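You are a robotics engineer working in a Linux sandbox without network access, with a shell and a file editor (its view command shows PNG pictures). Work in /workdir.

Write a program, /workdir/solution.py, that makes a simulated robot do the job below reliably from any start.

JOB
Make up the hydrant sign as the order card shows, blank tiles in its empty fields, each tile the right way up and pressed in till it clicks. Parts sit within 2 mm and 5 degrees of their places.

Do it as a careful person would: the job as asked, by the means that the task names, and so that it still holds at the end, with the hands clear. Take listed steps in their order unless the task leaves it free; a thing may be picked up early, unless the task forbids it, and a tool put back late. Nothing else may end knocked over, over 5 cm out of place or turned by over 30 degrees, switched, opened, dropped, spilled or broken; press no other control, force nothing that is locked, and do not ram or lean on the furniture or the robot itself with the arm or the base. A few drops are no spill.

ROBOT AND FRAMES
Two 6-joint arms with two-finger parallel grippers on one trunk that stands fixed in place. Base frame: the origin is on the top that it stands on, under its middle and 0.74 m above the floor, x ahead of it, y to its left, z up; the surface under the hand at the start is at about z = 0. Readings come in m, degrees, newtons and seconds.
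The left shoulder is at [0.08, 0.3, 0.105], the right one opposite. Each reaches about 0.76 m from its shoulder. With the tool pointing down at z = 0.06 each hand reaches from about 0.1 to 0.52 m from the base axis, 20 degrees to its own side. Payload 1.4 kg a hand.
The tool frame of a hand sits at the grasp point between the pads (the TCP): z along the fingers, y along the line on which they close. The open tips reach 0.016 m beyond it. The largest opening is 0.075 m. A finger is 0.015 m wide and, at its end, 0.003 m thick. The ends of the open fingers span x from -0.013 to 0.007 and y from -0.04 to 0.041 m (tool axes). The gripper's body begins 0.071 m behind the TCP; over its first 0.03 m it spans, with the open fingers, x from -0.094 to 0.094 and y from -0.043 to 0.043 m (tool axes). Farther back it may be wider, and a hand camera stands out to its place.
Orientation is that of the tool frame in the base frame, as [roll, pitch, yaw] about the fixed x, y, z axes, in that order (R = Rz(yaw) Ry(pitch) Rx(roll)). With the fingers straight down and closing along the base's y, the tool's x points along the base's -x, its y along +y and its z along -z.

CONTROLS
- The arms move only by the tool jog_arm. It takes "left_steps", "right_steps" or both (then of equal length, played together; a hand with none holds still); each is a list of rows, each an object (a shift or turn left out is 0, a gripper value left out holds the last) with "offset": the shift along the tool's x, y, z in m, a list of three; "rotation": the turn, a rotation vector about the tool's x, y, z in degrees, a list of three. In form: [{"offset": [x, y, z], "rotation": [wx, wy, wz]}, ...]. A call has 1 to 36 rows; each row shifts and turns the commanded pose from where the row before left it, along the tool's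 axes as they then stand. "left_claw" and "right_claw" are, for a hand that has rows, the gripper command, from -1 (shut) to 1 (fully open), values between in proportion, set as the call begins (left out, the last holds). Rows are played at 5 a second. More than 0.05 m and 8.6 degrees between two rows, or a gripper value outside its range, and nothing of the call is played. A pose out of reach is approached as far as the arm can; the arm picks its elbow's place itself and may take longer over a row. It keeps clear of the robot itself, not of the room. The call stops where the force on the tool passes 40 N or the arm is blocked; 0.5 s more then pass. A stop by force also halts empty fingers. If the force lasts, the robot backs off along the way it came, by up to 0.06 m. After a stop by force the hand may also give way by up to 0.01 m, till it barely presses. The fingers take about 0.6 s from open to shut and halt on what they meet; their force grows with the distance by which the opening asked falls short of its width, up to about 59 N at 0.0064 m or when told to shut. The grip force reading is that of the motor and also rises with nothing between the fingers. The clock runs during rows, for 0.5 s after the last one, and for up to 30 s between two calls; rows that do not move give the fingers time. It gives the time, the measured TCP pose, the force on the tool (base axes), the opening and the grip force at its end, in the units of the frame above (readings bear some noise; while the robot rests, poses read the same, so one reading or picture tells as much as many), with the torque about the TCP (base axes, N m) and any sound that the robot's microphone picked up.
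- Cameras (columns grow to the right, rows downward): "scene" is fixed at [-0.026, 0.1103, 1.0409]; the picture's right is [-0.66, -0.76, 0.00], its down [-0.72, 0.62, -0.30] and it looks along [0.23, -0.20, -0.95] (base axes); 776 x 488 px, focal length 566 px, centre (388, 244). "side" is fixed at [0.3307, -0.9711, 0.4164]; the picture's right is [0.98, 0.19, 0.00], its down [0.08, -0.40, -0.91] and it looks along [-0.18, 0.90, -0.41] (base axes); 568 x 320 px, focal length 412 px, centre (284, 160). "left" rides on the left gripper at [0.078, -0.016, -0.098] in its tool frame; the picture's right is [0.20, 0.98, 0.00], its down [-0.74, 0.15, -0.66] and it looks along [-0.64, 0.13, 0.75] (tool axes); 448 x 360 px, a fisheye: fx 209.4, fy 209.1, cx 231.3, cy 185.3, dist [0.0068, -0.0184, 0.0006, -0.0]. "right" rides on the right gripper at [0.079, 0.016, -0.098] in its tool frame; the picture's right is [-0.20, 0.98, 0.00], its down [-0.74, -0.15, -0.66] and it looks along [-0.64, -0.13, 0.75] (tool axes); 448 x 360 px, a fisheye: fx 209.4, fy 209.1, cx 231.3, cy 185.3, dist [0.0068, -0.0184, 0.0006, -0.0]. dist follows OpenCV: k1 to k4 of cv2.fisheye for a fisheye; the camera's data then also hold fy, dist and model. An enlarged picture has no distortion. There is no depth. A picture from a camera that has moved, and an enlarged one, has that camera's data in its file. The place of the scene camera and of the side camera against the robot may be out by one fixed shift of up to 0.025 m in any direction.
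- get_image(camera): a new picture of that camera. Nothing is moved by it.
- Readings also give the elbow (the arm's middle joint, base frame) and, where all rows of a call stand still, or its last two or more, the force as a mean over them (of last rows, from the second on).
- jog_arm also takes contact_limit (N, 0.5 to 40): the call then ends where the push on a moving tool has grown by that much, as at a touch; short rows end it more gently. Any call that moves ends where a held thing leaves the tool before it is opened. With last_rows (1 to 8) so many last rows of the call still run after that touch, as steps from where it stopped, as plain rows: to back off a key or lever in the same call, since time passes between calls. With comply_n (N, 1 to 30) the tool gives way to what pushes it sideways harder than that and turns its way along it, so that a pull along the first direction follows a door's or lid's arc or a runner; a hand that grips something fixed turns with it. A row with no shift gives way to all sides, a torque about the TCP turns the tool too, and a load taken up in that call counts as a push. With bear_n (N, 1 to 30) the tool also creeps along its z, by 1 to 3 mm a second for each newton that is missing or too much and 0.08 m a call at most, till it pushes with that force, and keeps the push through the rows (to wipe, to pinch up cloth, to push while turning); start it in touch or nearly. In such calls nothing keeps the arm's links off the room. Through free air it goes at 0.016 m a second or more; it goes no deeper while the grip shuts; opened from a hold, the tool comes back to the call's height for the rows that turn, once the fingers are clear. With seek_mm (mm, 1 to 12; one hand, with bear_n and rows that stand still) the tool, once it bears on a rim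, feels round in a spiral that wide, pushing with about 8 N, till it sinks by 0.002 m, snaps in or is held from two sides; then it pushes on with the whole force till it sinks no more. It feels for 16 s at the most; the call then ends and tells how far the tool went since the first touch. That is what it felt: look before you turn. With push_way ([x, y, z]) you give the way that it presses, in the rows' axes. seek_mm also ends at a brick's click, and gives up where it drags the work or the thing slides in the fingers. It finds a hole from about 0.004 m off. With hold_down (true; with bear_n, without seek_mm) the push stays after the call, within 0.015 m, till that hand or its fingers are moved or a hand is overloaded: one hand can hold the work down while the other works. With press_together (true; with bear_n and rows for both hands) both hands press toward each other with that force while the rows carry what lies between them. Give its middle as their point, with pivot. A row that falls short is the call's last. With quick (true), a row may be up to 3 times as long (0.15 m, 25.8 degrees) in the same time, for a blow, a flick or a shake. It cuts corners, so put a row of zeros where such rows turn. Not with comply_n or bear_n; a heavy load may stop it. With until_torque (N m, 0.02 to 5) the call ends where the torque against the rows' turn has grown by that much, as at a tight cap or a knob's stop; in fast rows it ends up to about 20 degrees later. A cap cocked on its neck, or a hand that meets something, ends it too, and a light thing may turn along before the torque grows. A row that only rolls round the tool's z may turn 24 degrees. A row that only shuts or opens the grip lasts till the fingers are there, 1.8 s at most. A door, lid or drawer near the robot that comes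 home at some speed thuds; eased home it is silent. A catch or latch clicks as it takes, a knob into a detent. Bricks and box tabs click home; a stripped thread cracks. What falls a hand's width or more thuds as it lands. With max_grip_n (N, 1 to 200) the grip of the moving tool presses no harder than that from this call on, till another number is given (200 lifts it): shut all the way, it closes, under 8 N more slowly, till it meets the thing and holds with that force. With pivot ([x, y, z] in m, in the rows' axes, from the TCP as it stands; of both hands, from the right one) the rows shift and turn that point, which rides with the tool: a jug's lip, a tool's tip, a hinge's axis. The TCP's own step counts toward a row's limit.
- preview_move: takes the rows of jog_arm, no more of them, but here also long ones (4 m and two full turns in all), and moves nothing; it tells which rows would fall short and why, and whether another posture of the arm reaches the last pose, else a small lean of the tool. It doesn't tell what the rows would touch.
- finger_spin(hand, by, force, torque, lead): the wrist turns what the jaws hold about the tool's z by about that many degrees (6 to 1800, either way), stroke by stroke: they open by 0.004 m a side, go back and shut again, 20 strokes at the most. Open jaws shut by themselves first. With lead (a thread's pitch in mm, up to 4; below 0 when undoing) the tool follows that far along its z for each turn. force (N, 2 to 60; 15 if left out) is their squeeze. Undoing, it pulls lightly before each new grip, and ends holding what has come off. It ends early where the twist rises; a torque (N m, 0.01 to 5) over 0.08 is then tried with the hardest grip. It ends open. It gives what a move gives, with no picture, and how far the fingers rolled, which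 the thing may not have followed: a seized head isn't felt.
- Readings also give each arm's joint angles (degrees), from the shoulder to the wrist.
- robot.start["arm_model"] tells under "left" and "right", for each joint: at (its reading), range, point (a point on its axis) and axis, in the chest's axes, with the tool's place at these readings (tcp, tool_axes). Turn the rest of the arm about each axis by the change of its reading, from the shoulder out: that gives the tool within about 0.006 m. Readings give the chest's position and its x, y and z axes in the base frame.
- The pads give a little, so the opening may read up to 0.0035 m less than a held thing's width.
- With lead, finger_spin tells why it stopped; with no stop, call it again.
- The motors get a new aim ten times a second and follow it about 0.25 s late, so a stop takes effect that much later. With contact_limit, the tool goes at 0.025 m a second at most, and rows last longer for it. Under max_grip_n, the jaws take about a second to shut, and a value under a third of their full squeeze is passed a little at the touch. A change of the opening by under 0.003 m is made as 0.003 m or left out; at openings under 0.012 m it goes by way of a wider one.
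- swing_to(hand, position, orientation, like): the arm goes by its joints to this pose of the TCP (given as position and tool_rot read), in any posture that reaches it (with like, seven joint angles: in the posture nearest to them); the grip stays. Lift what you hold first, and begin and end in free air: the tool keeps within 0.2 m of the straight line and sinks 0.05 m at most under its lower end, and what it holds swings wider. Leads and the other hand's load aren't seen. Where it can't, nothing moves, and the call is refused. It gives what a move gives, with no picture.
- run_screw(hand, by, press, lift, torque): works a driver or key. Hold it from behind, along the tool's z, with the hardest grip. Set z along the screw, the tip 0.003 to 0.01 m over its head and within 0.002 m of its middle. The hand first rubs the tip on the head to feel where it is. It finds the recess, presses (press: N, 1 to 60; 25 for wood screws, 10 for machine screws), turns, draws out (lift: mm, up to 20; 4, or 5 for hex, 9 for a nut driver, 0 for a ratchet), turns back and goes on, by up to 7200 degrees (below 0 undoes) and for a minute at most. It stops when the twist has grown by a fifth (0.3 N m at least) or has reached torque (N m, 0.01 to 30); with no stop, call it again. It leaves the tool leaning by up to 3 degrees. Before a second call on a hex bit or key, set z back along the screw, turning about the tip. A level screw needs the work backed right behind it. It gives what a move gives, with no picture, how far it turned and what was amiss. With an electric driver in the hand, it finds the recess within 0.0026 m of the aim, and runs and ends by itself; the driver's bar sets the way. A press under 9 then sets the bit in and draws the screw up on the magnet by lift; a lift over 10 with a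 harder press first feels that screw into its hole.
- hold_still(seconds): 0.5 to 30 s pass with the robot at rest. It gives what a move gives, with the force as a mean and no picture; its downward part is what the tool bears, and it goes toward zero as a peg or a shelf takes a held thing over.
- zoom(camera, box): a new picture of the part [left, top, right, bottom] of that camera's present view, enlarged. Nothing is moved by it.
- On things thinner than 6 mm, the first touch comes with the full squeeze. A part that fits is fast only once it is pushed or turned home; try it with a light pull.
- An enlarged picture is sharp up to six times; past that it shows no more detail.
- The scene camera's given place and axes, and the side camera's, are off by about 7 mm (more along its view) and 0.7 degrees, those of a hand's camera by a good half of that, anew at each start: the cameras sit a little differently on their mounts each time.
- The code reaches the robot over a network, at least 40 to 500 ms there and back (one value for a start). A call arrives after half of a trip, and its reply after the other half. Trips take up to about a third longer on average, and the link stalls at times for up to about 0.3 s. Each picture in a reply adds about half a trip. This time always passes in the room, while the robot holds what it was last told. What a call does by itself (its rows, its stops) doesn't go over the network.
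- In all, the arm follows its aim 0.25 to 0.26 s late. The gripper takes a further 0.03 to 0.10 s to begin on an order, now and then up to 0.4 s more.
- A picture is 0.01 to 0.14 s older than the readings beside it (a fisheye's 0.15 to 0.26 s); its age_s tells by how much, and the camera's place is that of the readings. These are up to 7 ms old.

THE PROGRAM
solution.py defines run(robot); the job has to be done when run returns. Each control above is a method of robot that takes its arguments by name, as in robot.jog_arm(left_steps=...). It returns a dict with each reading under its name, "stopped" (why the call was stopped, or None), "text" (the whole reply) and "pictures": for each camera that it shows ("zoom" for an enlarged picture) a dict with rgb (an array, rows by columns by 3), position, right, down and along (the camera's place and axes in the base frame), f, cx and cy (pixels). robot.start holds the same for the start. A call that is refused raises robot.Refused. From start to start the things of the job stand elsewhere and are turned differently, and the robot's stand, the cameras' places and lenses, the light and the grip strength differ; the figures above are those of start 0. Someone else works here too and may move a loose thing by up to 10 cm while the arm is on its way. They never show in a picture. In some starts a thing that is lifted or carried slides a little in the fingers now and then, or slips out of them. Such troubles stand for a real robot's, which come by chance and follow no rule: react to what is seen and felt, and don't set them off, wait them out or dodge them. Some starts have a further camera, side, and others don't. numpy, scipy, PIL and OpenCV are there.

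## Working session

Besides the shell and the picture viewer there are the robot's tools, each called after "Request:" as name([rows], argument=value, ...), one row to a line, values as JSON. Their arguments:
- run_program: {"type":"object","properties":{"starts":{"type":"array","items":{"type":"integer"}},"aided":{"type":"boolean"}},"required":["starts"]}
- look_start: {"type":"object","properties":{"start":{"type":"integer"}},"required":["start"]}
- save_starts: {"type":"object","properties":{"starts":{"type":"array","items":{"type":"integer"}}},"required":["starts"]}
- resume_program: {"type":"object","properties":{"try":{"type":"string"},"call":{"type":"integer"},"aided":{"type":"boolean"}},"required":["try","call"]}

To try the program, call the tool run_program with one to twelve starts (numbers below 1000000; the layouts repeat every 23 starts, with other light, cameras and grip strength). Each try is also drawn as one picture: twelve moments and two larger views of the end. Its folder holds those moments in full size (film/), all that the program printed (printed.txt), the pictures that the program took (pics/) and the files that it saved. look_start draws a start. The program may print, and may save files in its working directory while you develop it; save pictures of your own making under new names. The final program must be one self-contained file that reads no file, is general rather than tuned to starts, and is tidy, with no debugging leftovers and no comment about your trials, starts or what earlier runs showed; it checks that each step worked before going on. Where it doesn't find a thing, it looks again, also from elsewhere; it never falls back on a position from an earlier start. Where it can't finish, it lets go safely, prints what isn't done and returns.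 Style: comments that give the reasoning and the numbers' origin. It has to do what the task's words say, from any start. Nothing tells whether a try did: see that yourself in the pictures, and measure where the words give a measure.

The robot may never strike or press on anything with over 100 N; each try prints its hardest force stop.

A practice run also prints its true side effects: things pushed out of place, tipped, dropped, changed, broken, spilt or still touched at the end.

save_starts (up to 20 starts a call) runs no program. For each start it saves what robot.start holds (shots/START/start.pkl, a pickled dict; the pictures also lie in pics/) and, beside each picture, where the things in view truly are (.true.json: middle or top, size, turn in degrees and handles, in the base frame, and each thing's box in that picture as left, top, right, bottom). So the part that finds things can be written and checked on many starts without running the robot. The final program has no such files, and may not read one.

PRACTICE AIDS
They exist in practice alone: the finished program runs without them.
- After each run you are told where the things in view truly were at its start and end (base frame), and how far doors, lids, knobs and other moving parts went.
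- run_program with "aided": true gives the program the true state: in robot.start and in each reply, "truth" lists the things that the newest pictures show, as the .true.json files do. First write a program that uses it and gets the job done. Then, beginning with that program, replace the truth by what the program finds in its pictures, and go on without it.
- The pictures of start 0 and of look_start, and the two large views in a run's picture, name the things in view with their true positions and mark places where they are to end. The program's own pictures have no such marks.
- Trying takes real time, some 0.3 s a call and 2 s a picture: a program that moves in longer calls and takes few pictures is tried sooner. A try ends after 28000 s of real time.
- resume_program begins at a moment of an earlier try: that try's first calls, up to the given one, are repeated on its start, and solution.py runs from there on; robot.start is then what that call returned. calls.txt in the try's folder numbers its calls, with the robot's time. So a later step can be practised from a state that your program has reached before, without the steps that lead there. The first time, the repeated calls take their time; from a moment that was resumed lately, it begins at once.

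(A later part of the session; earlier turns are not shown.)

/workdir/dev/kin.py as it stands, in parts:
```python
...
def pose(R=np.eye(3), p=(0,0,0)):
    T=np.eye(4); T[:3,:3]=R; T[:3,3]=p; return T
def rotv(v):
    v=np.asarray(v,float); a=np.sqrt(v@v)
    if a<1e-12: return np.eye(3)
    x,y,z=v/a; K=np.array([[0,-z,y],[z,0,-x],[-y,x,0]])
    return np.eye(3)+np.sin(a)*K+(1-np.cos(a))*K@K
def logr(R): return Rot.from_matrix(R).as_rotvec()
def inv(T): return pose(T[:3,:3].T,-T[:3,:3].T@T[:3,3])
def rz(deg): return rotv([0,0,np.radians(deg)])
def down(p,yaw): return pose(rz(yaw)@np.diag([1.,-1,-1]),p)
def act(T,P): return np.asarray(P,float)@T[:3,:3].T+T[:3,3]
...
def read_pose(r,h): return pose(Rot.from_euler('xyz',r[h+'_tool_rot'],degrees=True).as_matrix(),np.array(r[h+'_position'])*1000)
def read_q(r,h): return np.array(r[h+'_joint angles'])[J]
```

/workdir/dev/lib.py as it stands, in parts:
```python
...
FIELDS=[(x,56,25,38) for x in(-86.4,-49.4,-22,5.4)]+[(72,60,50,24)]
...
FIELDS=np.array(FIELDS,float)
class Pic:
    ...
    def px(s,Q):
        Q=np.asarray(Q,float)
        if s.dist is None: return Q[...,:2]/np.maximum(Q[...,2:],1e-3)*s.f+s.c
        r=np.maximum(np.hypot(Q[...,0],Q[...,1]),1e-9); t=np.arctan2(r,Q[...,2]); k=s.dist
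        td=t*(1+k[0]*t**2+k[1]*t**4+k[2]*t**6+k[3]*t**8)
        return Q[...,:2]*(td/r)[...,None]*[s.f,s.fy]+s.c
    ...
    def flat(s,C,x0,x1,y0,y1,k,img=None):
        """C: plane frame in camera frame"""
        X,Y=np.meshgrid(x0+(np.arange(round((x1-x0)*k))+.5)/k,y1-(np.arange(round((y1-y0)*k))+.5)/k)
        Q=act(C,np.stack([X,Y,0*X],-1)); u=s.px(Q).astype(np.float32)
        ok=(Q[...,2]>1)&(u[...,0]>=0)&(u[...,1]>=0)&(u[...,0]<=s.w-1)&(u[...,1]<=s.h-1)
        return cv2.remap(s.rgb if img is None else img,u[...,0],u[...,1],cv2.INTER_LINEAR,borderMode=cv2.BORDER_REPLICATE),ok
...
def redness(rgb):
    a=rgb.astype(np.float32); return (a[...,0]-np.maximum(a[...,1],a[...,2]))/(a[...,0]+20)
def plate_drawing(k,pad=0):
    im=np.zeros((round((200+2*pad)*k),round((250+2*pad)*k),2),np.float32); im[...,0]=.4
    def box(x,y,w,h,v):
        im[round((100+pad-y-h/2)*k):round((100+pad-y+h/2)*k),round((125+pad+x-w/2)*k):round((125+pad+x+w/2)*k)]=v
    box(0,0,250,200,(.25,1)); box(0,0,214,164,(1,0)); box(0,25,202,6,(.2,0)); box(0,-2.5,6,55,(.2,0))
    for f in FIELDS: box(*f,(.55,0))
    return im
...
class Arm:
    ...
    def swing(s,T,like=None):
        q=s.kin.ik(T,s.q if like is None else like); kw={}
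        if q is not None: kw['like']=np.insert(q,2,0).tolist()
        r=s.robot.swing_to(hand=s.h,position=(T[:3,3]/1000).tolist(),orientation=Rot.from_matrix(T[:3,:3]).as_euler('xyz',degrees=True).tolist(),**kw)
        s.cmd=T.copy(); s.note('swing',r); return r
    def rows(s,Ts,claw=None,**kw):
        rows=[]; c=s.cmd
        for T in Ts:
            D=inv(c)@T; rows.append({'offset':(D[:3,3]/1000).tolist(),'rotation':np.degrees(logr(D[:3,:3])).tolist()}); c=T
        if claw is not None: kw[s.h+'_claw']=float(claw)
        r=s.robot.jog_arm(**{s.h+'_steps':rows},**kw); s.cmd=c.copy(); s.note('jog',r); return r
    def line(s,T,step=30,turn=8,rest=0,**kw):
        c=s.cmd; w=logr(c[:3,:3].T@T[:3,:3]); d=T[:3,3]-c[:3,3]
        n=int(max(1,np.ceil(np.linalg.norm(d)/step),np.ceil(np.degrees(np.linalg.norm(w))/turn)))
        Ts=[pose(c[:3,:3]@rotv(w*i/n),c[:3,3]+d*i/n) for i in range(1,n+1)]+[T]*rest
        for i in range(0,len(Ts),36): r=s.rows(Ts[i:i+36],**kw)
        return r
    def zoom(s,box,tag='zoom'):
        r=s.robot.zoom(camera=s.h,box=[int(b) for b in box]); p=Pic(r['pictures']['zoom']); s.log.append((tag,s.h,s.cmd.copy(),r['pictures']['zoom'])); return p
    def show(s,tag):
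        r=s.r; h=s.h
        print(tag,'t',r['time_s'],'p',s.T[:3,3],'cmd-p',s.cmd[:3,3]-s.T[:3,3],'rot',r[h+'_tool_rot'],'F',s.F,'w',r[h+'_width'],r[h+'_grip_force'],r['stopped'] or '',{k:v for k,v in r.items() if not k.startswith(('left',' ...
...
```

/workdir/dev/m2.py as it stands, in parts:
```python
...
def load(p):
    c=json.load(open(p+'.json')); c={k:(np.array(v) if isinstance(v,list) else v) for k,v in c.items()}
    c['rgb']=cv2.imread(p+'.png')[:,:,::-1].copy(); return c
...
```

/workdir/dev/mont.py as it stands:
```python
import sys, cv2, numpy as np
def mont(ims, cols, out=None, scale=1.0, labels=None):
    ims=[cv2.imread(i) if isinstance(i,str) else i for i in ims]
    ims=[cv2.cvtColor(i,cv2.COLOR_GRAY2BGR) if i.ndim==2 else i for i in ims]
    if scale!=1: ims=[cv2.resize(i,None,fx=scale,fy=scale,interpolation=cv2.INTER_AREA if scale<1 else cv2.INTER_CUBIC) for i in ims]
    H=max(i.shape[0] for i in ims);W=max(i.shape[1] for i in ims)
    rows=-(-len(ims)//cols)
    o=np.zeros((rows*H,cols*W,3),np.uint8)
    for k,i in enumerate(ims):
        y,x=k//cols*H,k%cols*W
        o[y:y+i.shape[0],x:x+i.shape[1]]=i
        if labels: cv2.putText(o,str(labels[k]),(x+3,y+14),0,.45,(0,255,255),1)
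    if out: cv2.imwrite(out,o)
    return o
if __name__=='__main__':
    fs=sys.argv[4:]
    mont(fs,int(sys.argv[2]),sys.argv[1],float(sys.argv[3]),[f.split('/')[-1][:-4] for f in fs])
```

```bash
cd /workdir; cat > dev/fit.py <<'E'
from lib import *
def rect_edges(x,y,w,h,gap=2.,step=2.,z=0.):
    P=[];N=[]
    for n,half,span in(((1,0),w/2,h),((-1,0),w/2,h),((0,1),h/2,w),((0,-1),h/2,w)):
        n=np.array(n+(0,),float); t=np.array([-n[1],n[0],0]); L=span/2-gap
        for s in np.linspace(-L,L,max(2,int(2*L/step)+1)): P.append(np.array([x,y,z])+n*half+t*s); N.append(n)
    return np.array(P),np.array(N)
def plate_edges():
    P=[];N=[];K=[]
    def add(p,n,k): P.append(p);N.append(n);K.append(np.full(len(p),k))
    for i,(x,y,w,h) in enumerate(FIELDS): add(*rect_edges(x,y,w+.5,h+.5),i)
    p,n=rect_edges(0,25,201.8,5.8); m=~((n[:,1]<0)&(abs(p[:,0])<5)); add(p[m],n[m],-1)
    p,n=rect_edges(0,-3.9,5.8,52); m=n[:,1]<=0; add(p[m],n[m],-1)
    p,n=rect_edges(0,0,214,164); add(p,-n,-2)
    return np.vstack(P),np.vstack(N),np.concatenate(K)
PE=plate_edges()
def probe(pic,C,P,D,N,reach,sign=1,img=None):
    """edge search"""
    Q=act(C,P); u=pic.px(Q); t=pic.px(act(C,P+.1*D))-u; t/=np.linalg.norm(t,axis=1)[:,None]+1e-12
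    n=np.c_[-t[:,1],t[:,0]]; n*=np.sign(((pic.px(act(C,P+.1*N))-u)*n).sum(1))[:,None]
    o=np.arange(-reach-2,reach+2.01,.5); q=u[:,None]+o[None,:,None]*n[:,None]
    g=pic.grey if img is None else img
    v=sum(cv2.remap(g,(q[...,0]+k*t[:,0,None]).astype(np.float32),(q[...,1]+k*t[:,1,None]).astype(np.float32),cv2.INTER_LINEAR,borderMode=cv2.BORDER_REPLICATE) for k in(-2,-1,0,1,2))/5
    d=gaussian_filter1d(v,1.6,axis=1,order=1,mode='nearest')*2
    d=np.abs(d) if np.isscalar(sign) and sign==0 else d*np.reshape(sign,(-1,1))
    k=(d*(1-.4*(o/(reach+2))**2))[:,4:-4].argmax(1)+4; a=np.arange(len(k))
    k=k+np.argmax(np.c_[d[a,k-1],d[a,k],d[a,k+1]],1)-1
    l,m,r=d[a,k-1],d[a,k],d[a,k+1]
    off=o[k]+np.clip(.25*(l-r)/np.minimum(l-2*m+r,-1e-6),-.5,.5)
    ok=(Q[:,2]>10)&(u>3).all(1)&(u[:,0]<pic.w-4)&(u[:,1]<pic.h-4)
    return u+n*off[:,None],n,np.where(ok&(m>=l)&(m>=r),m,0),ok
def twist(x): return pose(rotv(x[3:]),x[:3])
def solve(pic,C,P,u,n,w,C0=None,sig=None,scale=.5):
    for it in range(6):
        r=((pic.px(act(C,P))-u)*n).sum(1)
        Jm=np.stack([(((pic.px(act(C@twist(e*1e-4),P))-u)*n).sum(1)-r)*1e4 for e in np.eye(6)],1)
        ww=w/(1+(r/(scale*(3 if it<2 else 1)))**2)
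        H=Jm.T@(Jm*ww[:,None])+1e-9*np.eye(6); g=Jm.T@(ww*r)
        if sig is not None:
            E=inv(C0)@C; H+=np.diag(1/sig**2); g+=np.r_[E[:3,3],logr(E[:3,:3])]/sig**2
        C=C@twist(-np.linalg.solve(H,g))
    return C,((pic.px(act(C,P))-u)*n).sum(1),H
def fit_plate(pic,C,reaches=(10,6,3,2)):
    P,N,K=PE; D=np.cross(N,[0,0,1])
    for reach in reaches:
        eye=inv(C)[:3,3]; m=(K<0)|(((eye-P)*N).sum(1)>0)
        u,n,s,ok=probe(pic,C,P[m],D[m],N[m],reach); good=s>5
        C,r,H=solve(pic,C,P[m][good],u[good],n[good],np.ones(good.sum()),scale=max(.4,reach/5))
    return C,(np.abs(r)<.7).sum(),ok.sum(),np.median(np.abs(r))
def search_plate(pic,C):
    pad=60; draw=cv2.GaussianBlur(plate_drawing(.5,pad+60),(0,0),.7); best=None
    img=np.dstack([pic.grey/np.percentile(pic.grey,90),np.clip(redness(pic.rgb)*2,0,1)])
    for yaw in(-6,-3,0,3,6):
      for dz in (-10,0,10):
        C1=C@pose(rz(yaw),(0,0,dz))
        im,ok=pic.flat(C1,-125-pad+60,125+pad-60,-100-pad+60,100+pad-60,.5,img)
        im=(im-im[ok].mean(0))*ok[...,None]
        m=np.repeat(ok[...,None],2,2).astype(np.float32)
        sc=np.nan_to_num(cv2.matchTemplate(draw,im.astype(np.float32),cv2.TM_CCOEFF_NORMED,mask=m))[30:-30,30:-30]
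        _,v,_,(i,j)=cv2.minMaxLoc(sc)
        if best is None or v>best[0]: best=(v,C1@pose(p=(-(i-30)*2,(j-30)*2,0)))
    return best
def draw_plate(pic,C):
    im=pic.rgb[...,::-1].copy()
    for u in pic.px(act(C,PE[0])): cv2.circle(im,tuple(np.round(u*8).astype(int).clip(-9999,9999).tolist()),6,(0,255,0),-1,shift=3)
    return im
E
cat > dev/a1.py <<'E'
import sys; from fit import *; from mont import mont
ims=[]
for run in sys.argv[1:]:
    log=pickle.load(open(run+'/log.pkl','rb')); print(run); out=[]
    for tag,h,cmd,r in log:
        if tag=='plate': P=cmd
        elif tag=='zoom':
            pic=Pic(r); v,C=search_plate(pic,inv(pic.T)@P); C,n,tot,med=fit_plate(pic,C)
            W=pic.T@C; print(h,'%.2f'%v,n,tot,'%.2f'%med,W[:3,3],np.degrees(logr(W[:3,:3]@rz(90))),read_q(last,h)); ims.append(draw_plate(pic,C))
            out.append((h,last,pic.T,C,cmd))
        else: last=r
    pickle.dump(out,open(run+'/fits.pkl','wb'))
mont(ims[:12],4,'view/a.png',.8)
E
PYTHONPATH=dev python3 dev/a1.py runs/005_start3 runs/005_start1
```

```text
Traceback (most recent call last):
  File "/workdir/dev/a1.py", line 1, in <module>
    import sys; from fit import *; from mont import mont
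                ^^^^^^^^^^^^^^^^^
  File "/workdir/dev/fit.py", line 1, in <module>
    from lib import *
  File "/workdir/dev/lib.py", line 1, in <module>
    import numpy as np, cv2, pickle, json
ModuleNotFoundError: No module named 'cv2'
```

View /workdir/view/a.png

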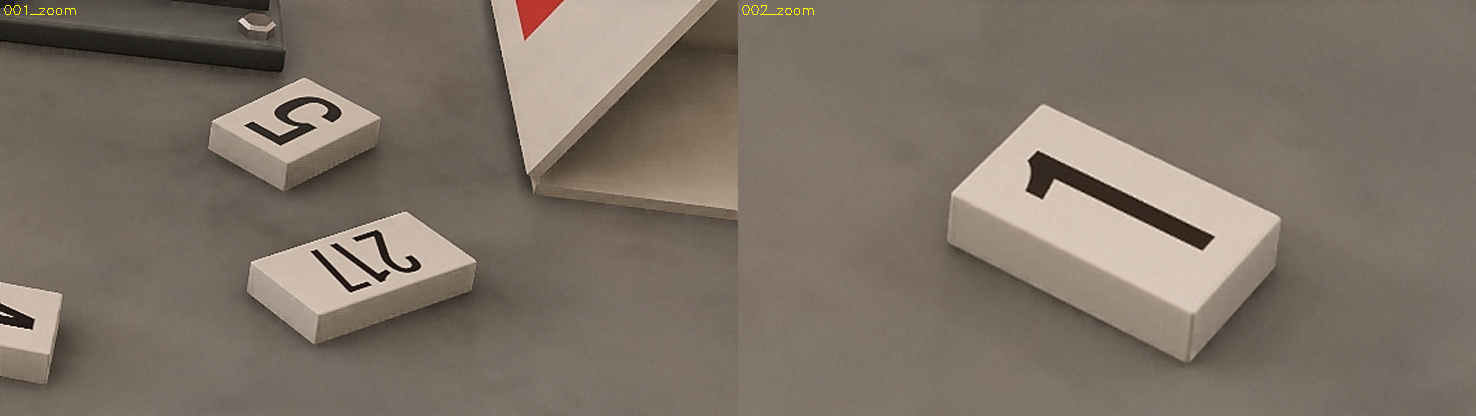

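```bash
cd /workdir; python3 dev/a1.py runs/005_start3 runs/005_start1
```

```text
runs/005_start3
left 0.71 281 873 0.30 [314.6  -43.18  18.4 ] [-0.66  0.09  1.75] [47.4 42.2 62.6 76.  89.6 47.1]
left 0.68 639 694 0.08 [308.47 -42.03  13.37] [-4.18 -1.43 -1.14] [ 54.9  44.7  60.8  75.6  89.9 -34.3]
left 0.81 493 581 0.06 [311.42 -37.81  14.78] [-3.61 -2.05 -0.88] [ 46.3  38.6  72.   70.3  90.  -43.6]
left 0.81 359 436 0.08 [307.14 -41.98  17.83] [-4.15 -1.27 -1.06] [ 56.   25.8  92.   63.2  89.9 -34.3]
left 0.69 531 612 0.08 [306.22 -44.46  10.62] [-4.35 -0.62 -1.09] [ 63.9  51.6  47.6  80.3  89.8 -26.4]
left 0.77 712 805 0.10 [315.05 -38.52  13.18] [-4.08 -1.39 -0.77] [51.1 46.7 54.9 78.9 89.9  5.6]
left 0.79 720 814 0.07 [304.39 -42.58  14.83] [-4.3  -1.5  -1.13] [ 57.4  36.5  72.2  72.2  89.9 -77. ]
right 0.84 878 924 0.06 [319.88  -0.86  14.86] [ 2.13 -4.84  0.28] [42.1 29.9 71.6 77.7 89.7 41.8]
right 0.76 766 857 0.06 [317.09  -1.71  14.2 ] [ 2.22 -4.89  0.29] [42.1 30.7 78.8 69.7 89.7 41.8]
right 0.77 620 699 0.07 [310.84   2.61  16.1 ] [ 3.24 -4.46  0.69] [ 50.4  32.7  80.3  67.7  90.  -39.2]
right 0.82 361 429 0.05 [314.64  -2.72  15.49] [ 2.33 -4.96  0.35] [ 40.8  29.3  86.8  64.6  90.1 -49.2]
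right 0.87 604 647 0.09 [310.89   3.7    9.97] [ 3.27 -4.36  0.56] [ 51.3  51.3  48.2  79.8  90.  -39. ]
right 0.67 492 572 0.08 [307.14   5.54  15.14] [ 4.02 -3.74  0.59] [ 60.8  37.9  72.9  69.9  89.9 -29.5]
right 0.83 295 338 0.04 [311.64   0.26  23.21] [ 3.14 -4.22  0.41] [ 51.   15.8 105.8  59.   90.  -39.1]
right 0.81 760 857 0.07 [315.12  -0.1   14.15] [ 2.7  -4.59  0.28] [46.4 33.6 75.2 70.9 90.   0.8]
right 0.80 684 782 0.06 [310.38   3.96  19.08] [ 3.36 -4.19  0.68] [ 52.9  25.7  88.5  66.5  90.  -81.4]
runs/005_start1
right 0.84 956 987 0.05 [ 319.07 -213.98   16.92] [ 0.92  1.5  -0.49] [ 12.2   6.8 102.1  70.5  89.7  11.8]
right 0.78 791 898 0.06 [ 319.94 -214.62   16.71] [ 0.93  1.51 -0.49] [ 12.2   8.4 109.8  61.2  89.7  11.9]
right 0.76 660 722 0.08 [ 312.29 -216.97   15.37] [ 0.83  1.84 -0.42] [ 22.8   3.9 117.9  58.5  89.9 -66.7]
right 0.80 429 503 0.06 [ 314.04 -217.28   16.89] [ 0.99  1.6  -0.74] [  9.3   8.1 114.5  57.8  90.1 -80.4]
right 0.78 639 673 0.07 [ 312.17 -217.22   16.04] [ 0.67  1.86 -0.47] [ 29.6  16.1 104.1  59.4  89.8 -60.4]
right 0.84 541 584 0.07 [ 311.82 -218.82   14.06] [ 0.53  2.05 -0.47] [ 39.1   1.3 121.7  57.4  89.7 -50.9]
right 0.85 404 458 0.05 [ 312.99 -217.83   14.68] [ 0.88  1.84 -0.69] [ 12.8 -10.4 132.1  58.   90.1 -76.9]
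right 0.79 782 864 0.06 [ 315.33 -214.33   16.21] [ 0.89  1.75 -0.48] [ 18.3   7.5 111.5  61.   90.  -27. ]
right 0.79 776 875 0.07 [ 311.67 -222.4    14.4 ] [ 0.63  1.86 -0.73] [  23.1   -3.9  123.2   60.7   89.9 -111.6]
```

View /workdir/view/a.png

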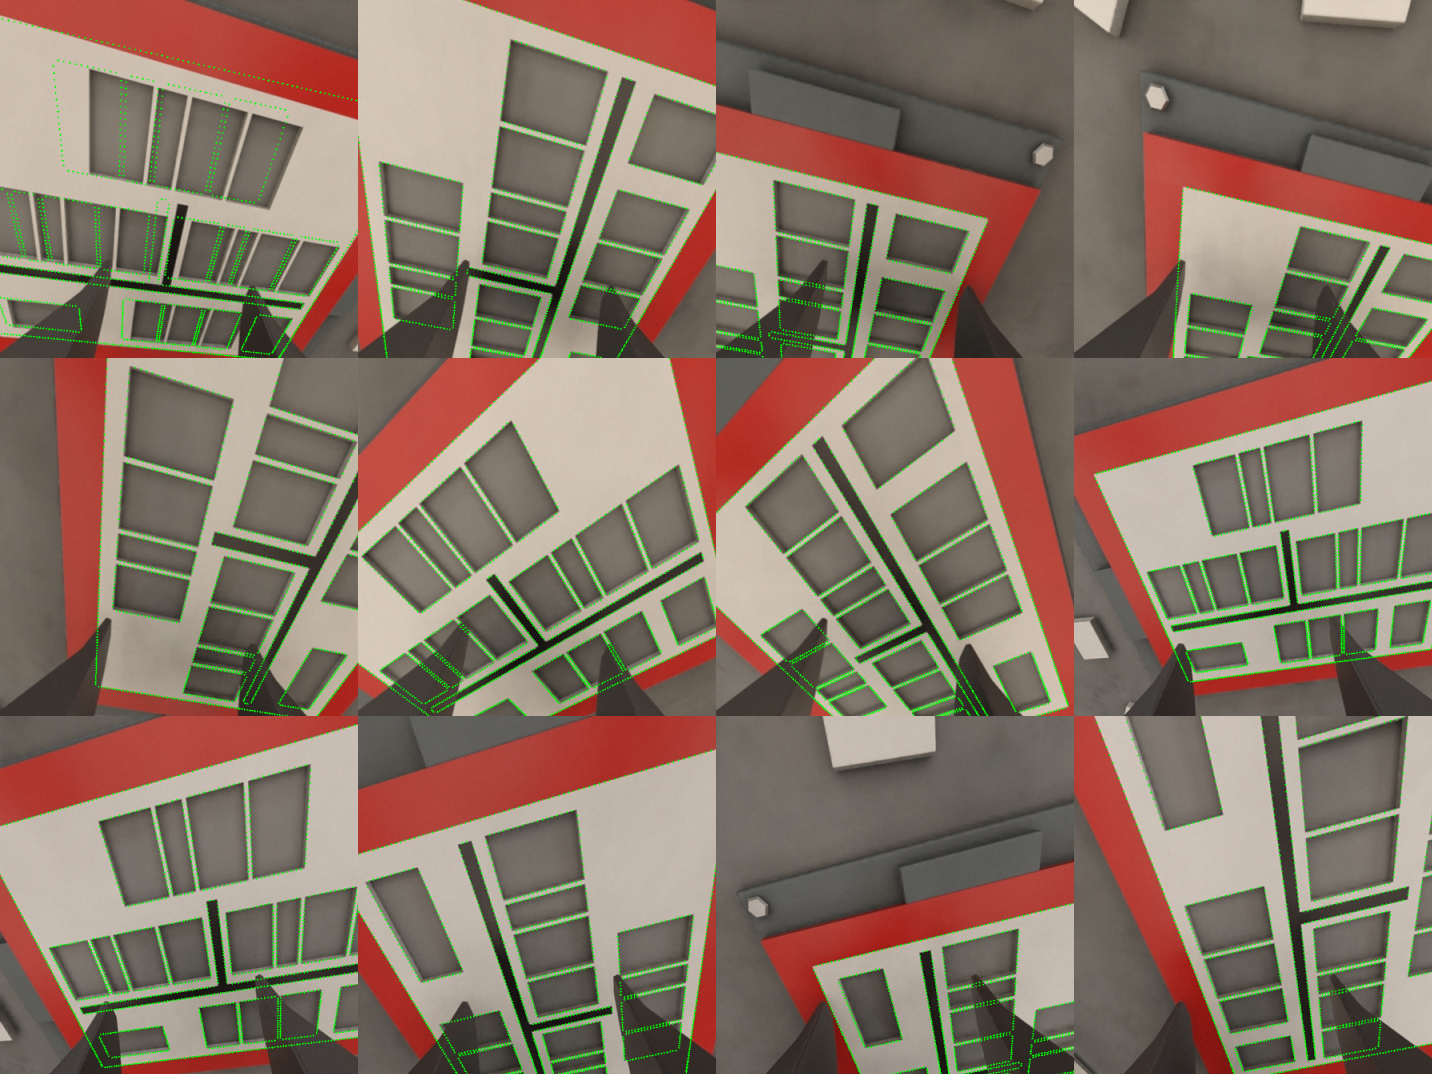

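```bash
cd /workdir; cat > dev/a2.py <<'E'
import sys; from fit import *
from scipy.optimize import least_squares
for run,st in (('runs/005_start3',3),('runs/005_start1',1)):
    out=pickle.load(open(run+'/fits.pkl','rb')); start=pickle.load(open(f'shots/{st}/start.pkl','rb'))
    if st==3: out=out[1:]
    for h in('left','right'):
        o=[x for x in out if x[0]==h]
        if not o: continue
        k=Kin(start,h); mount=inv(read_pose(start,h))@Pic(start['pictures'][h]).T
        def res(x,raw=False):
            P=pose(rz(x[14]-90),(x[12],x[13],x[15])); R=[]
            for _,r,Tc,C,cmd in o:
                q=k.ik(Tc@inv(mount),read_q(r,h))
                W=k.fk(q+x[:6])@mount@pose(rotv(np.radians(x[9:12])),x[6:9])
                E=W@C; tcp=act(inv(C)@inv(mount),[0,0,16.])
                R.append(np.r_[(act(E,tcp)-act(P,tcp))/.3,np.degrees(logr(E[:3,:3]@P[:3,:3].T))/.1])
            if raw: return np.array(R)*[.3,.3,.3,.1,.1,.1]
            return np.r_[np.concatenate(R),x[:6]/2,x[6:9]/3,x[9:12]/.4,(x[15]-19)/5]
        z=least_squares(res,np.r_[np.zeros(12),315,0,0,19]); print(run,h,z.x); print(res(z.x,True))
        print('cmd-q'); print(np.array([k.ik(cmd,read_q(r,h))-k.ik(Tc@inv(mount),read_q(r,h)) for _,r,Tc,C,cmd in o]))
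E
python3 dev/a2.py
```

```text
runs/005_start3 left [ -0.     0.12  -0.41   4.95   1.35   1.07  -0.01  -6.7   -2.95  -0.53   0.01  -0.02 298.79 -15.58   0.02  17.12]
[[-0.72 -0.58  0.38 -0.08 -0.04 -0.14]
 [ 0.4   1.22 -0.5   0.22  0.02  0.13]
 [-0.12 -0.07 -0.53 -0.01  0.05 -0.06]
 [-0.86 -0.43  0.77 -0.08  0.06 -0.05]
 [ 0.72  0.19 -0.02  0.14 -0.02  0.22]
 [ 0.57 -0.33 -0.1  -0.06  0.09 -0.1 ]]
cmd-q
[[ 0.03 -1.18  0.88 -0.75  0.12 -0.67]
 [-0.28 -0.57  0.1  -0.42  0.02 -0.29]
 [-0.02 -0.81  0.45 -0.53  0.14  0.35]
 [ 0.04  0.67 -0.26  0.18  0.19  0.43]
 [-0.12 -0.74  0.13 -0.02  0.18  0.42]
 [-0.08 -0.55 -0.1  -0.16  0.1  -0.58]]
runs/005_start3 right [  0.    -0.38  -0.34   5.83  -1.37  -0.73   0.63  -3.16   1.57   0.17   0.06  -0.02 290.74 -16.15   1.19  19.28]
[[-0.12 -0.22 -0.23 -0.15  0.05 -0.16]
 [ 0.51  0.55 -0.59 -0.06  0.   -0.15]
 [-0.64  0.58  0.28  0.1  -0.02  0.21]
 [ 0.25 -1.43  0.22 -0.04 -0.09 -0.12]
 [-0.26  0.39  0.5   0.05  0.02  0.11]
 [-0.24  0.9   0.46  0.15  0.09  0.11]
 [ 0.24 -0.58 -0.29 -0.05  0.18 -0.06]
 [ 0.03 -0.74 -0.38 -0.05  0.12 -0.18]
 [ 0.22  0.55  0.02  0.04 -0.01  0.21]]
cmd-q
[[-0.27  0.91 -0.55  0.4   0.24  0.05]
 [-0.26  0.5   0.68 -0.49  0.27  0.04]
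 [ 0.19 -0.87  0.61 -0.4   0.   -0.23]
 [-0.27 -0.7   0.18 -0.2  -0.12 -0.35]
 [ 0.17  0.87 -0.76  0.51  0.03  0.39]
 [ 0.09 -0.78  0.73 -0.62  0.13  0.32]
 [-0.26 -0.56 -0.03 -0.03  0.01 -0.31]
 [-0.16  0.52 -0.25 -0.04 -0.02  0.33]
 [ 0.04 -0.94  0.72 -0.54  0.05 -0.66]]
runs/005_start1 right [  -0.     -0.61    1.44   -2.19    1.22   -0.38   -4.79    0.71   -3.04    0.12   -0.21    0.03  321.45 -223.33   -0.36   15.03]
[[ 0.37 -0.09 -0.12 -0.09  0.06  0.05]
 [-0.38 -0.18 -0.15 -0.09  0.07  0.05]
 [-0.07  0.61 -0.03  0.09  0.01  0.14]
 [ 0.21 -0.58 -0.02 -0.13 -0.05 -0.17]
 [ 0.25  0.93  0.64  0.14 -0.03  0.08]
 [ 0.08  0.05  0.59  0.3   0.11  0.1 ]
 [-0.41 -0.47 -0.5  -0.15  0.13 -0.15]
 [-0.24  0.11  0.08 -0.02  0.1   0.07]
 [ 0.2  -0.38 -0.51  0.02 -0.05 -0.17]]
cmd-q
[[ 0.06  0.46  0.45 -0.28  0.29  0.35]
 [ 0.03  0.44  0.19 -0.02  0.29  0.33]
 [ 0.36 -0.75  0.73 -0.39  0.04 -0.16]
 [ 0.1   0.25 -0.33 -0.31 -0.2  -0.19]
 [ 0.45  0.28 -0.05  0.01  0.15  0.41]
 [ 0.58 -0.56  0.7  -0.61  0.32  0.55]
 [ 0.2  -0.73  0.99 -0.01 -0.14 -0.1 ]
 [ 0.34  0.31 -0.35  0.02  0.01  0.54]
 [-0.03 -1.02  0.93  0.02 -0.07 -0.38]]
```

```bash
cd /workdir; cat > solution.py <<'E'
import sys; sys.path.insert(0,'/workdir/dev')
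from lib import *
def run(robot):
    log=[]; arms={h:Arm(robot,h,log) for h in('left','right')}
    a=arms['right']; side=Pic(robot.start['pictures']['side'])
    def sz(p,half):
        u=side.px(act(inv(side.T),p)); robot.zoom(camera='side',box=[int(u[0]-half*1.77),int(u[1]-half),int(u[0]+half*1.77),int(u[1]+half)])
    a.swing(down((330,-560,80),180)); a.line(a.cmd,rest=2); sz((360,-560,170),150); sz(a.T[:3,3],40)
    a.swing(down((330,-560,80),90),like=[-40,30,80,70,90,50]); a.line(a.cmd,rest=2); sz((330,-560,170),150); sz(a.T[:3,3],40)
    a.line(a.cmd,rest=4,claw=-1); sz(a.T[:3,3],40); a.show('shut')
    a.swing(down((330,-100,80),180))
    for c in(-1,-.5,0,.25,1):
        a.line(a.cmd,rest=5,claw=c); a.show(c); a.zoom([150,100,320,240])
    pickle.dump(log,open('log.pkl','wb'))
E
```

```text
(no output)
```

Request:
run_program(starts=[0])

```text
start 0: the program crashed; ended at 3 s after 3 calls; force stops 0; side effects: none; picture: runs/006_start0/film.png
truly, at the start (base frame, m): letter tile middle [0.227, -0.402, 0.005], turned -122.0 degrees; digit tile middle [0.286, 0.223, 0.005], turned -123.0 degrees; digit tile middle [0.422, -0.304, 0.005], turned 138.0 degrees; digit tile middle [0.239, 0.068, 0.005], turned -87.0 degrees; number tile middle [0.434, -0.367, 0.005], turned -141.0 degrees; digit tile middle [0.343, -0.495, 0.005], turned 63.0 degrees; digit tile middle [0.305, 0.08, 0.005], turned -82.0 degrees; comma tile middle [0.35, 0.312, 0.005], turned -173.0 degrees; digit tile middle [0.343, -0.407, 0.005], turned -96.0 degrees; blank tile middle [0.275, -0.35, 0.005], turned -74.0 degrees; blank tile middle [0.391, 0.128, 0.005], turned -103.0 degrees; narrow blank tile middle [0.117, -0.221, 0.005], turned 65.0 degrees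; blank tile middle [0.15, 0.069, 0.005], turned -55.0 degrees; blank tile middle [0.37, 0.21, 0.005], turned -76.0 degrees; digit tile middle [0.25, 0.163, 0.005], turned -57.0 degrees; comma tile middle [0.108, -0.514, 0.005], turned -169.0 degrees
truly, at the end (base frame, m): letter tile middle [0.227, -0.402, 0.005], turned -122.0 degrees; digit tile middle [0.286, 0.223, 0.005], turned -123.0 degrees; digit tile middle [0.422, -0.304, 0.005], turned 138.0 degrees; digit tile middle [0.239, 0.068, 0.005], turned -87.0 degrees; number tile middle [0.434, -0.367, 0.005], turned -141.0 degrees; digit tile middle [0.343, -0.495, 0.005], turned 63.0 degrees; digit tile middle [0.305, 0.08, 0.005], turned -82.0 degrees; comma tile middle [0.35, 0.312, 0.005], turned -173.0 degrees; digit tile middle [0.343, -0.407, 0.005], turned -96.0 degrees; blank tile middle [0.275, -0.35, 0.005], turned -74.0 degrees; blank tile middle [0.391, 0.128, 0.005], turned -103.0 degrees; narrow blank tile middle [0.117, -0.221, 0.005], turned 65.0 degrees; blank tile middle [0.15, 0.069, 0.005], turned -55.0 degrees; blank tile middle [0.37, 0.21, 0.005], turned -76.0 degrees; digit tile middle [0.25, 0.163, 0.005], turned -57.0 degrees; comma tile middle [0.108, -0.514, 0.005], turned -169.0 degrees
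Traceback (most recent call last):
  File "solution.py", line 8, in run
    a.swing(down((330,-560,80),180)); a.line(a.cmd,rest=2); sz((360,-560,170),150); sz(a.T[:3,3],40)
                                                            ~~^^^^^^^^^^^^^^^^^^^^
  File "solution.py", line 7, in sz
    u=side.px(act(inv(side.T),p)); robot.zoom(camera='side',box=[int(u[0]-half*1.77),int(u[1]-half),int(u[0]+half*1.77),int(u[1]+half)])
                                   ~~~~~~~~~~^^^^^^^^^^^^^^^^^^^^^^^^^^^^^^^^^^^^^^^^^^^^^^^^^^^^^^^^^^^^^^^^^^^^^^^^^^^^^^^^^^^^^^^^^^^
Refused: 644 is not a number from 0 to 568
```

```bash
cd /workdir; sed -i 's/robot.zoom(camera=.side.,box=\[int(u\[0\]-half\*1.77),int(u\[1\]-half),int(u\[0\]+half\*1.77),int(u\[1\]+half)\])/robot.zoom(camera="side",box=np.clip([u[0]-half*1.77,u[1]-half,u[0]+half*1.77,u[1]+half],0,[568,320,568,320]).astype(int).tolist())/; s/-560/-450/g; s/,150);/,110);/g; s/,40)/,30)/g' solution.py; cat solution.py | head -9 | tail -3
```

```text
        u=side.px(act(inv(side.T),p)); robot.zoom(camera="side",box=np.clip([u[0]-half*1.77,u[1]-half,u[0]+half*1.77,u[1]+half],0,[568,320,568,320]).astype(int).tolist())
    a.swing(down((330,-450,80),180)); a.line(a.cmd,rest=2); sz((360,-450,170),110); sz(a.T[:3,3],30)
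    a.swing(down((330,-450,80),90),like=[-40,30,80,70,90,50]); a.line(a.cmd,rest=2); sz((330,-450,170),110); sz(a.T[:3,3],30)
```

Request:
run_program(starts=[0])

```text
start 0: the program ran to its end; ended at 22 s after 21 calls; force stops 0; side effects: none; picture: runs/007_start0/film.png
truly, at the start (base frame, m): letter tile middle [0.227, -0.402, 0.005], turned -122.0 degrees; digit tile middle [0.286, 0.223, 0.005], turned -123.0 degrees; digit tile middle [0.422, -0.304, 0.005], turned 138.0 degrees; digit tile middle [0.239, 0.068, 0.005], turned -87.0 degrees; number tile middle [0.434, -0.367, 0.005], turned -141.0 degrees; digit tile middle [0.343, -0.495, 0.005], turned 63.0 degrees; digit tile middle [0.305, 0.08, 0.005], turned -82.0 degrees; comma tile middle [0.35, 0.312, 0.005], turned -173.0 degrees; digit tile middle [0.343, -0.407, 0.005], turned -96.0 degrees; blank tile middle [0.275, -0.35, 0.005], turned -74.0 degrees; blank tile middle [0.391, 0.128, 0.005], turned -103.0 degrees; narrow blank tile middle [0.117, -0.221, 0.005], turned 65.0 degrees; blank tile middle [0.15, 0.069, 0.005], turned -55.0 degrees; blank tile middle [0.37, 0.21, 0.005], turned -76.0 degrees; digit tile middle [0.25, 0.163, 0.005], turned -57.0 degrees; comma tile middle [0.108, -0.514, 0.005], turned -169.0 degrees
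truly, at the end (base frame, m): letter tile middle [0.227, -0.402, 0.005], turned -122.0 degrees; digit tile middle [0.286, 0.223, 0.005], turned -123.0 degrees; digit tile middle [0.422, -0.304, 0.005], turned 138.0 degrees; digit tile middle [0.239, 0.068, 0.005], turned -87.0 degrees; number tile middle [0.434, -0.367, 0.005], turned -141.0 degrees; digit tile middle [0.343, -0.495, 0.005], turned 63.0 degrees; digit tile middle [0.305, 0.08, 0.005], turned -82.0 degrees; comma tile middle [0.35, 0.312, 0.005], turned -173.0 degrees; digit tile middle [0.343, -0.407, 0.005], turned -96.0 degrees; blank tile middle [0.275, -0.35, 0.005], turned -74.0 degrees; blank tile middle [0.391, 0.128, 0.005], turned -103.0 degrees; narrow blank tile middle [0.117, -0.221, 0.005], turned 65.0 degrees; blank tile middle [0.15, 0.069, 0.005], turned -55.0 degrees; blank tile middle [0.37, 0.21, 0.005], turned -76.0 degrees; digit tile middle [0.25, 0.163, 0.005], turned -57.0 degrees; comma tile middle [0.108, -0.514, 0.005], turned -169.0 degrees
shut t 8.4 p [ 330.3 -449.5   78.3] cmd-p [-0.3 -0.5  1.7] rot [-179.4, -0.3, 90.3] F [ 0.67 -0.42  0.08] w 0.0 44.9  
-1 t 12.2 p [329.9 -99.6  80.2] cmd-p [ 0.1 -0.4 -0.2] rot [179.7, 0.1, 179.8] F [-1.03 -0.74 -0.37] w 0.0 45.0  
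-0.5 t 14.6 p [329.2 -99.8  81. ] cmd-p [ 0.8 -0.2 -1. ] rot [179.8, -0.1, 179.8] F [-1.05 -0.88 -0.38] w 0.019 0.1  
0 t 16.9 p [ 329.9 -100.2   81.1] cmd-p [ 0.1  0.2 -1.1] rot [179.7, 0.0, 179.7] F [-0.59 -0.3  -0.12] w 0.037 0.0  
0.25 t 19.1 p [ 329.8 -100.1   81.1] cmd-p [ 0.2  0.1 -1.1] rot [179.7, 0.0, 180.0] F [0.06 0.14 0.22] w 0.047 0.1  
1 t 21.4 p [ 328.6 -100.5   81.1] cmd-p [ 1.4  0.5 -1.1] rot [179.9, -0.2, -180.0] F [-1.01 -0.69 -0.34] w 0.075 0.2
```

```bash
cd /workdir/runs/007_start0/pics; Z=($(ls *zoom.png)); python3 /workdir/dev/mont.py /workdir/view/a.png 3 0.9 ${Z[@]:0:5};  python3 /workdir/dev/mont.py /workdir/view/b.png 3 1 ${Z[5]} ${Z[7]} ${Z[9]}
```

```text
(no output)
```

View /workdir/view/a.png

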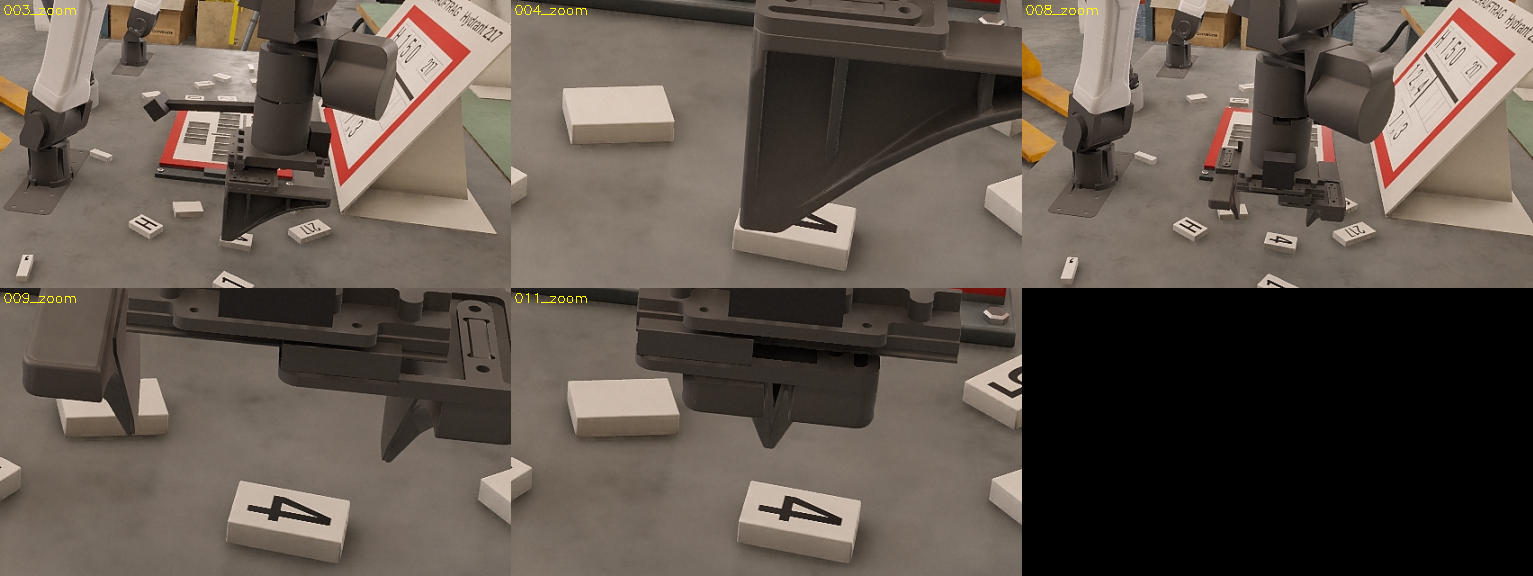

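View /workdir/view/b.png

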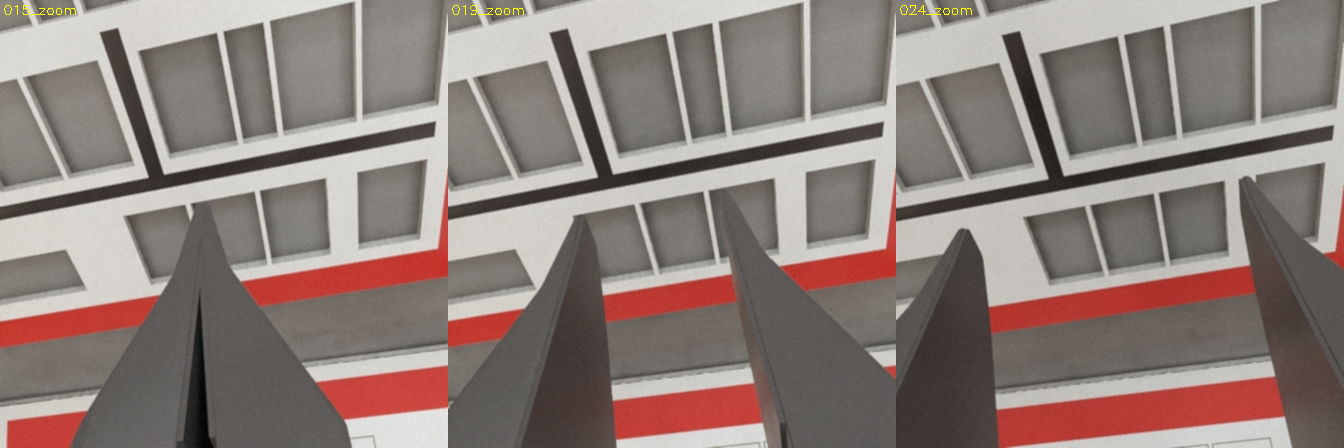

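```bash
cd /workdir; cat > solution.py <<'E'
import sys; sys.path.insert(0,'/workdir/dev')
from fit import *
def run(robot):
    f=open('out.txt','w'); sys.stdout=f
    log=[]; arms={h:Arm(robot,h,log) for h in('left','right')}
    a=arms['right']; k=a.kin
    a.swing(down((280,-100,100),180)); a.swing(down((280,-40,70),-90)); q0=k.ik(a.cmd,a.q); T0=a.cmd.copy()
    def rep(tag):
        q=k.ik(a.T,a.q); print(tag,q0-q,'pos',a.T[:3,3]-T0[:3,3],a.F)
    D=np.array([1.5,-2.5,1.5,1.5,1.2,1.5])
    for n in(1,3,8):
        for sg in(1,-1):
            for i in range(3):
                a.rows([k.fk(q0+sg*D*(1+.3*i))]*3+[k.fk(q0+sg*D*(1+.3*i)*(1-(j+1)/n)) for j in range(n)]+[T0]*2); rep(f'n{n} s{sg}')
    A=np.array([.5,-.9,.8,.6,.3,.5])
    for hold,amp,n in((1,3,30),(2,2,16),(1,2,16)):
        for sg in(1,-1):
            for i in range(2):
                a.rows([k.fk(q0+sg*D*(1+.3*i))]*3)
                a.rows([k.fk(q0+sg*A*amp*(-1)**j*(1-j/n)) for j in range(n) for _ in range(hold)]+[T0]*2); rep(f'dither {hold} {amp} {n} s{sg}')
    a.line(down((250,-80,55),-90),claw=-1,rest=3); a.zoom([130,30,330,200])
    for z in(45,40,35,30,25,20,10,0,-10):
        a.line(down((250,-80,z),-90),step=5,rest=4); a.show(z); print('   dq',k.ik(a.cmd,a.q)-k.ik(a.T,a.q),a.r['right_torque'])
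        if a.r['stopped']: break
        if z in(35,25,10,-10): a.zoom([130,30,330,200])
    a.line(down((250,-80,10),-90),step=5,rest=4)
    for dx,dy in((8,0),(-8,0),(0,8),(0,-8),(0,0)):
        a.line(down((250+dx,-80+dy,10),-90),step=5,rest=4); a.show((dx,dy)); print('   dq',k.ik(a.cmd,a.q)-k.ik(a.T,a.q),a.r['right_torque'])
    a.line(down((250,-80,60),-90))
    pickle.dump(log,open('log.pkl','wb')); f.close(); sys.stdout=sys.__stdout__
E
```

```text
(no output)
```

Request:
run_program(starts=[3])

```text
start 3: the program ran to its end; ended at 183 s after 66 calls; force stops 0; side effects: none; picture: runs/008_start3/film.png
truly, at the start (base frame, m): letter tile middle [0.238, -0.259, 0.005], turned -117.0 degrees; digit tile middle [0.173, 0.267, 0.005], turned -89.0 degrees; digit tile middle [0.449, -0.203, 0.005], turned -37.0 degrees; digit tile middle [0.19, 0.152, 0.005], turned -111.0 degrees; number tile middle [0.416, -0.308, 0.005], turned -6.0 degrees; digit tile middle [0.396, -0.377, 0.005], turned 51.0 degrees; digit tile middle [0.291, 0.17, 0.005], turned -81.0 degrees; comma tile middle [0.35, 0.309, 0.005], turned -83.0 degrees; digit tile middle [0.327, -0.256, 0.005], turned -88.0 degrees; blank tile middle [0.345, -0.206, 0.005], turned -95.0 degrees; blank tile middle [0.405, 0.228, 0.005], turned -72.0 degrees; narrow blank tile middle [0.15, -0.186, 0.005], turned -166.0 degrees; blank tile middle [0.169, 0.208, 0.005], turned -54.0 degrees; blank tile middle [0.447, 0.163, 0.005], turned -128.0 degrees; digit tile middle [0.318, 0.263, 0.005], turned -105.0 degrees; comma tile middle [0.198, -0.425, 0.005], turned 34.0 degrees
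truly, at the end (base frame, m): letter tile middle [0.238, -0.259, 0.005], turned -117.0 degrees; digit tile middle [0.173, 0.267, 0.005], turned -89.0 degrees; digit tile middle [0.449, -0.203, 0.005], turned -37.0 degrees; digit tile middle [0.19, 0.152, 0.005], turned -111.0 degrees; number tile middle [0.416, -0.308, 0.005], turned -6.0 degrees; digit tile middle [0.396, -0.377, 0.005], turned 51.0 degrees; digit tile middle [0.291, 0.17, 0.005], turned -81.0 degrees; comma tile middle [0.35, 0.309, 0.005], turned -83.0 degrees; digit tile middle [0.327, -0.256, 0.005], turned -88.0 degrees; blank tile middle [0.345, -0.206, 0.005], turned -95.0 degrees; blank tile middle [0.405, 0.228, 0.005], turned -72.0 degrees; narrow blank tile middle [0.15, -0.186, 0.005], turned -166.0 degrees; blank tile middle [0.169, 0.208, 0.005], turned -54.0 degrees; blank tile middle [0.447, 0.163, 0.005], turned -128.0 degrees; digit tile middle [0.318, 0.263, 0.005], turned -105.0 degrees; comma tile middle [0.198, -0.425, 0.005], turned 34.0 degrees
```

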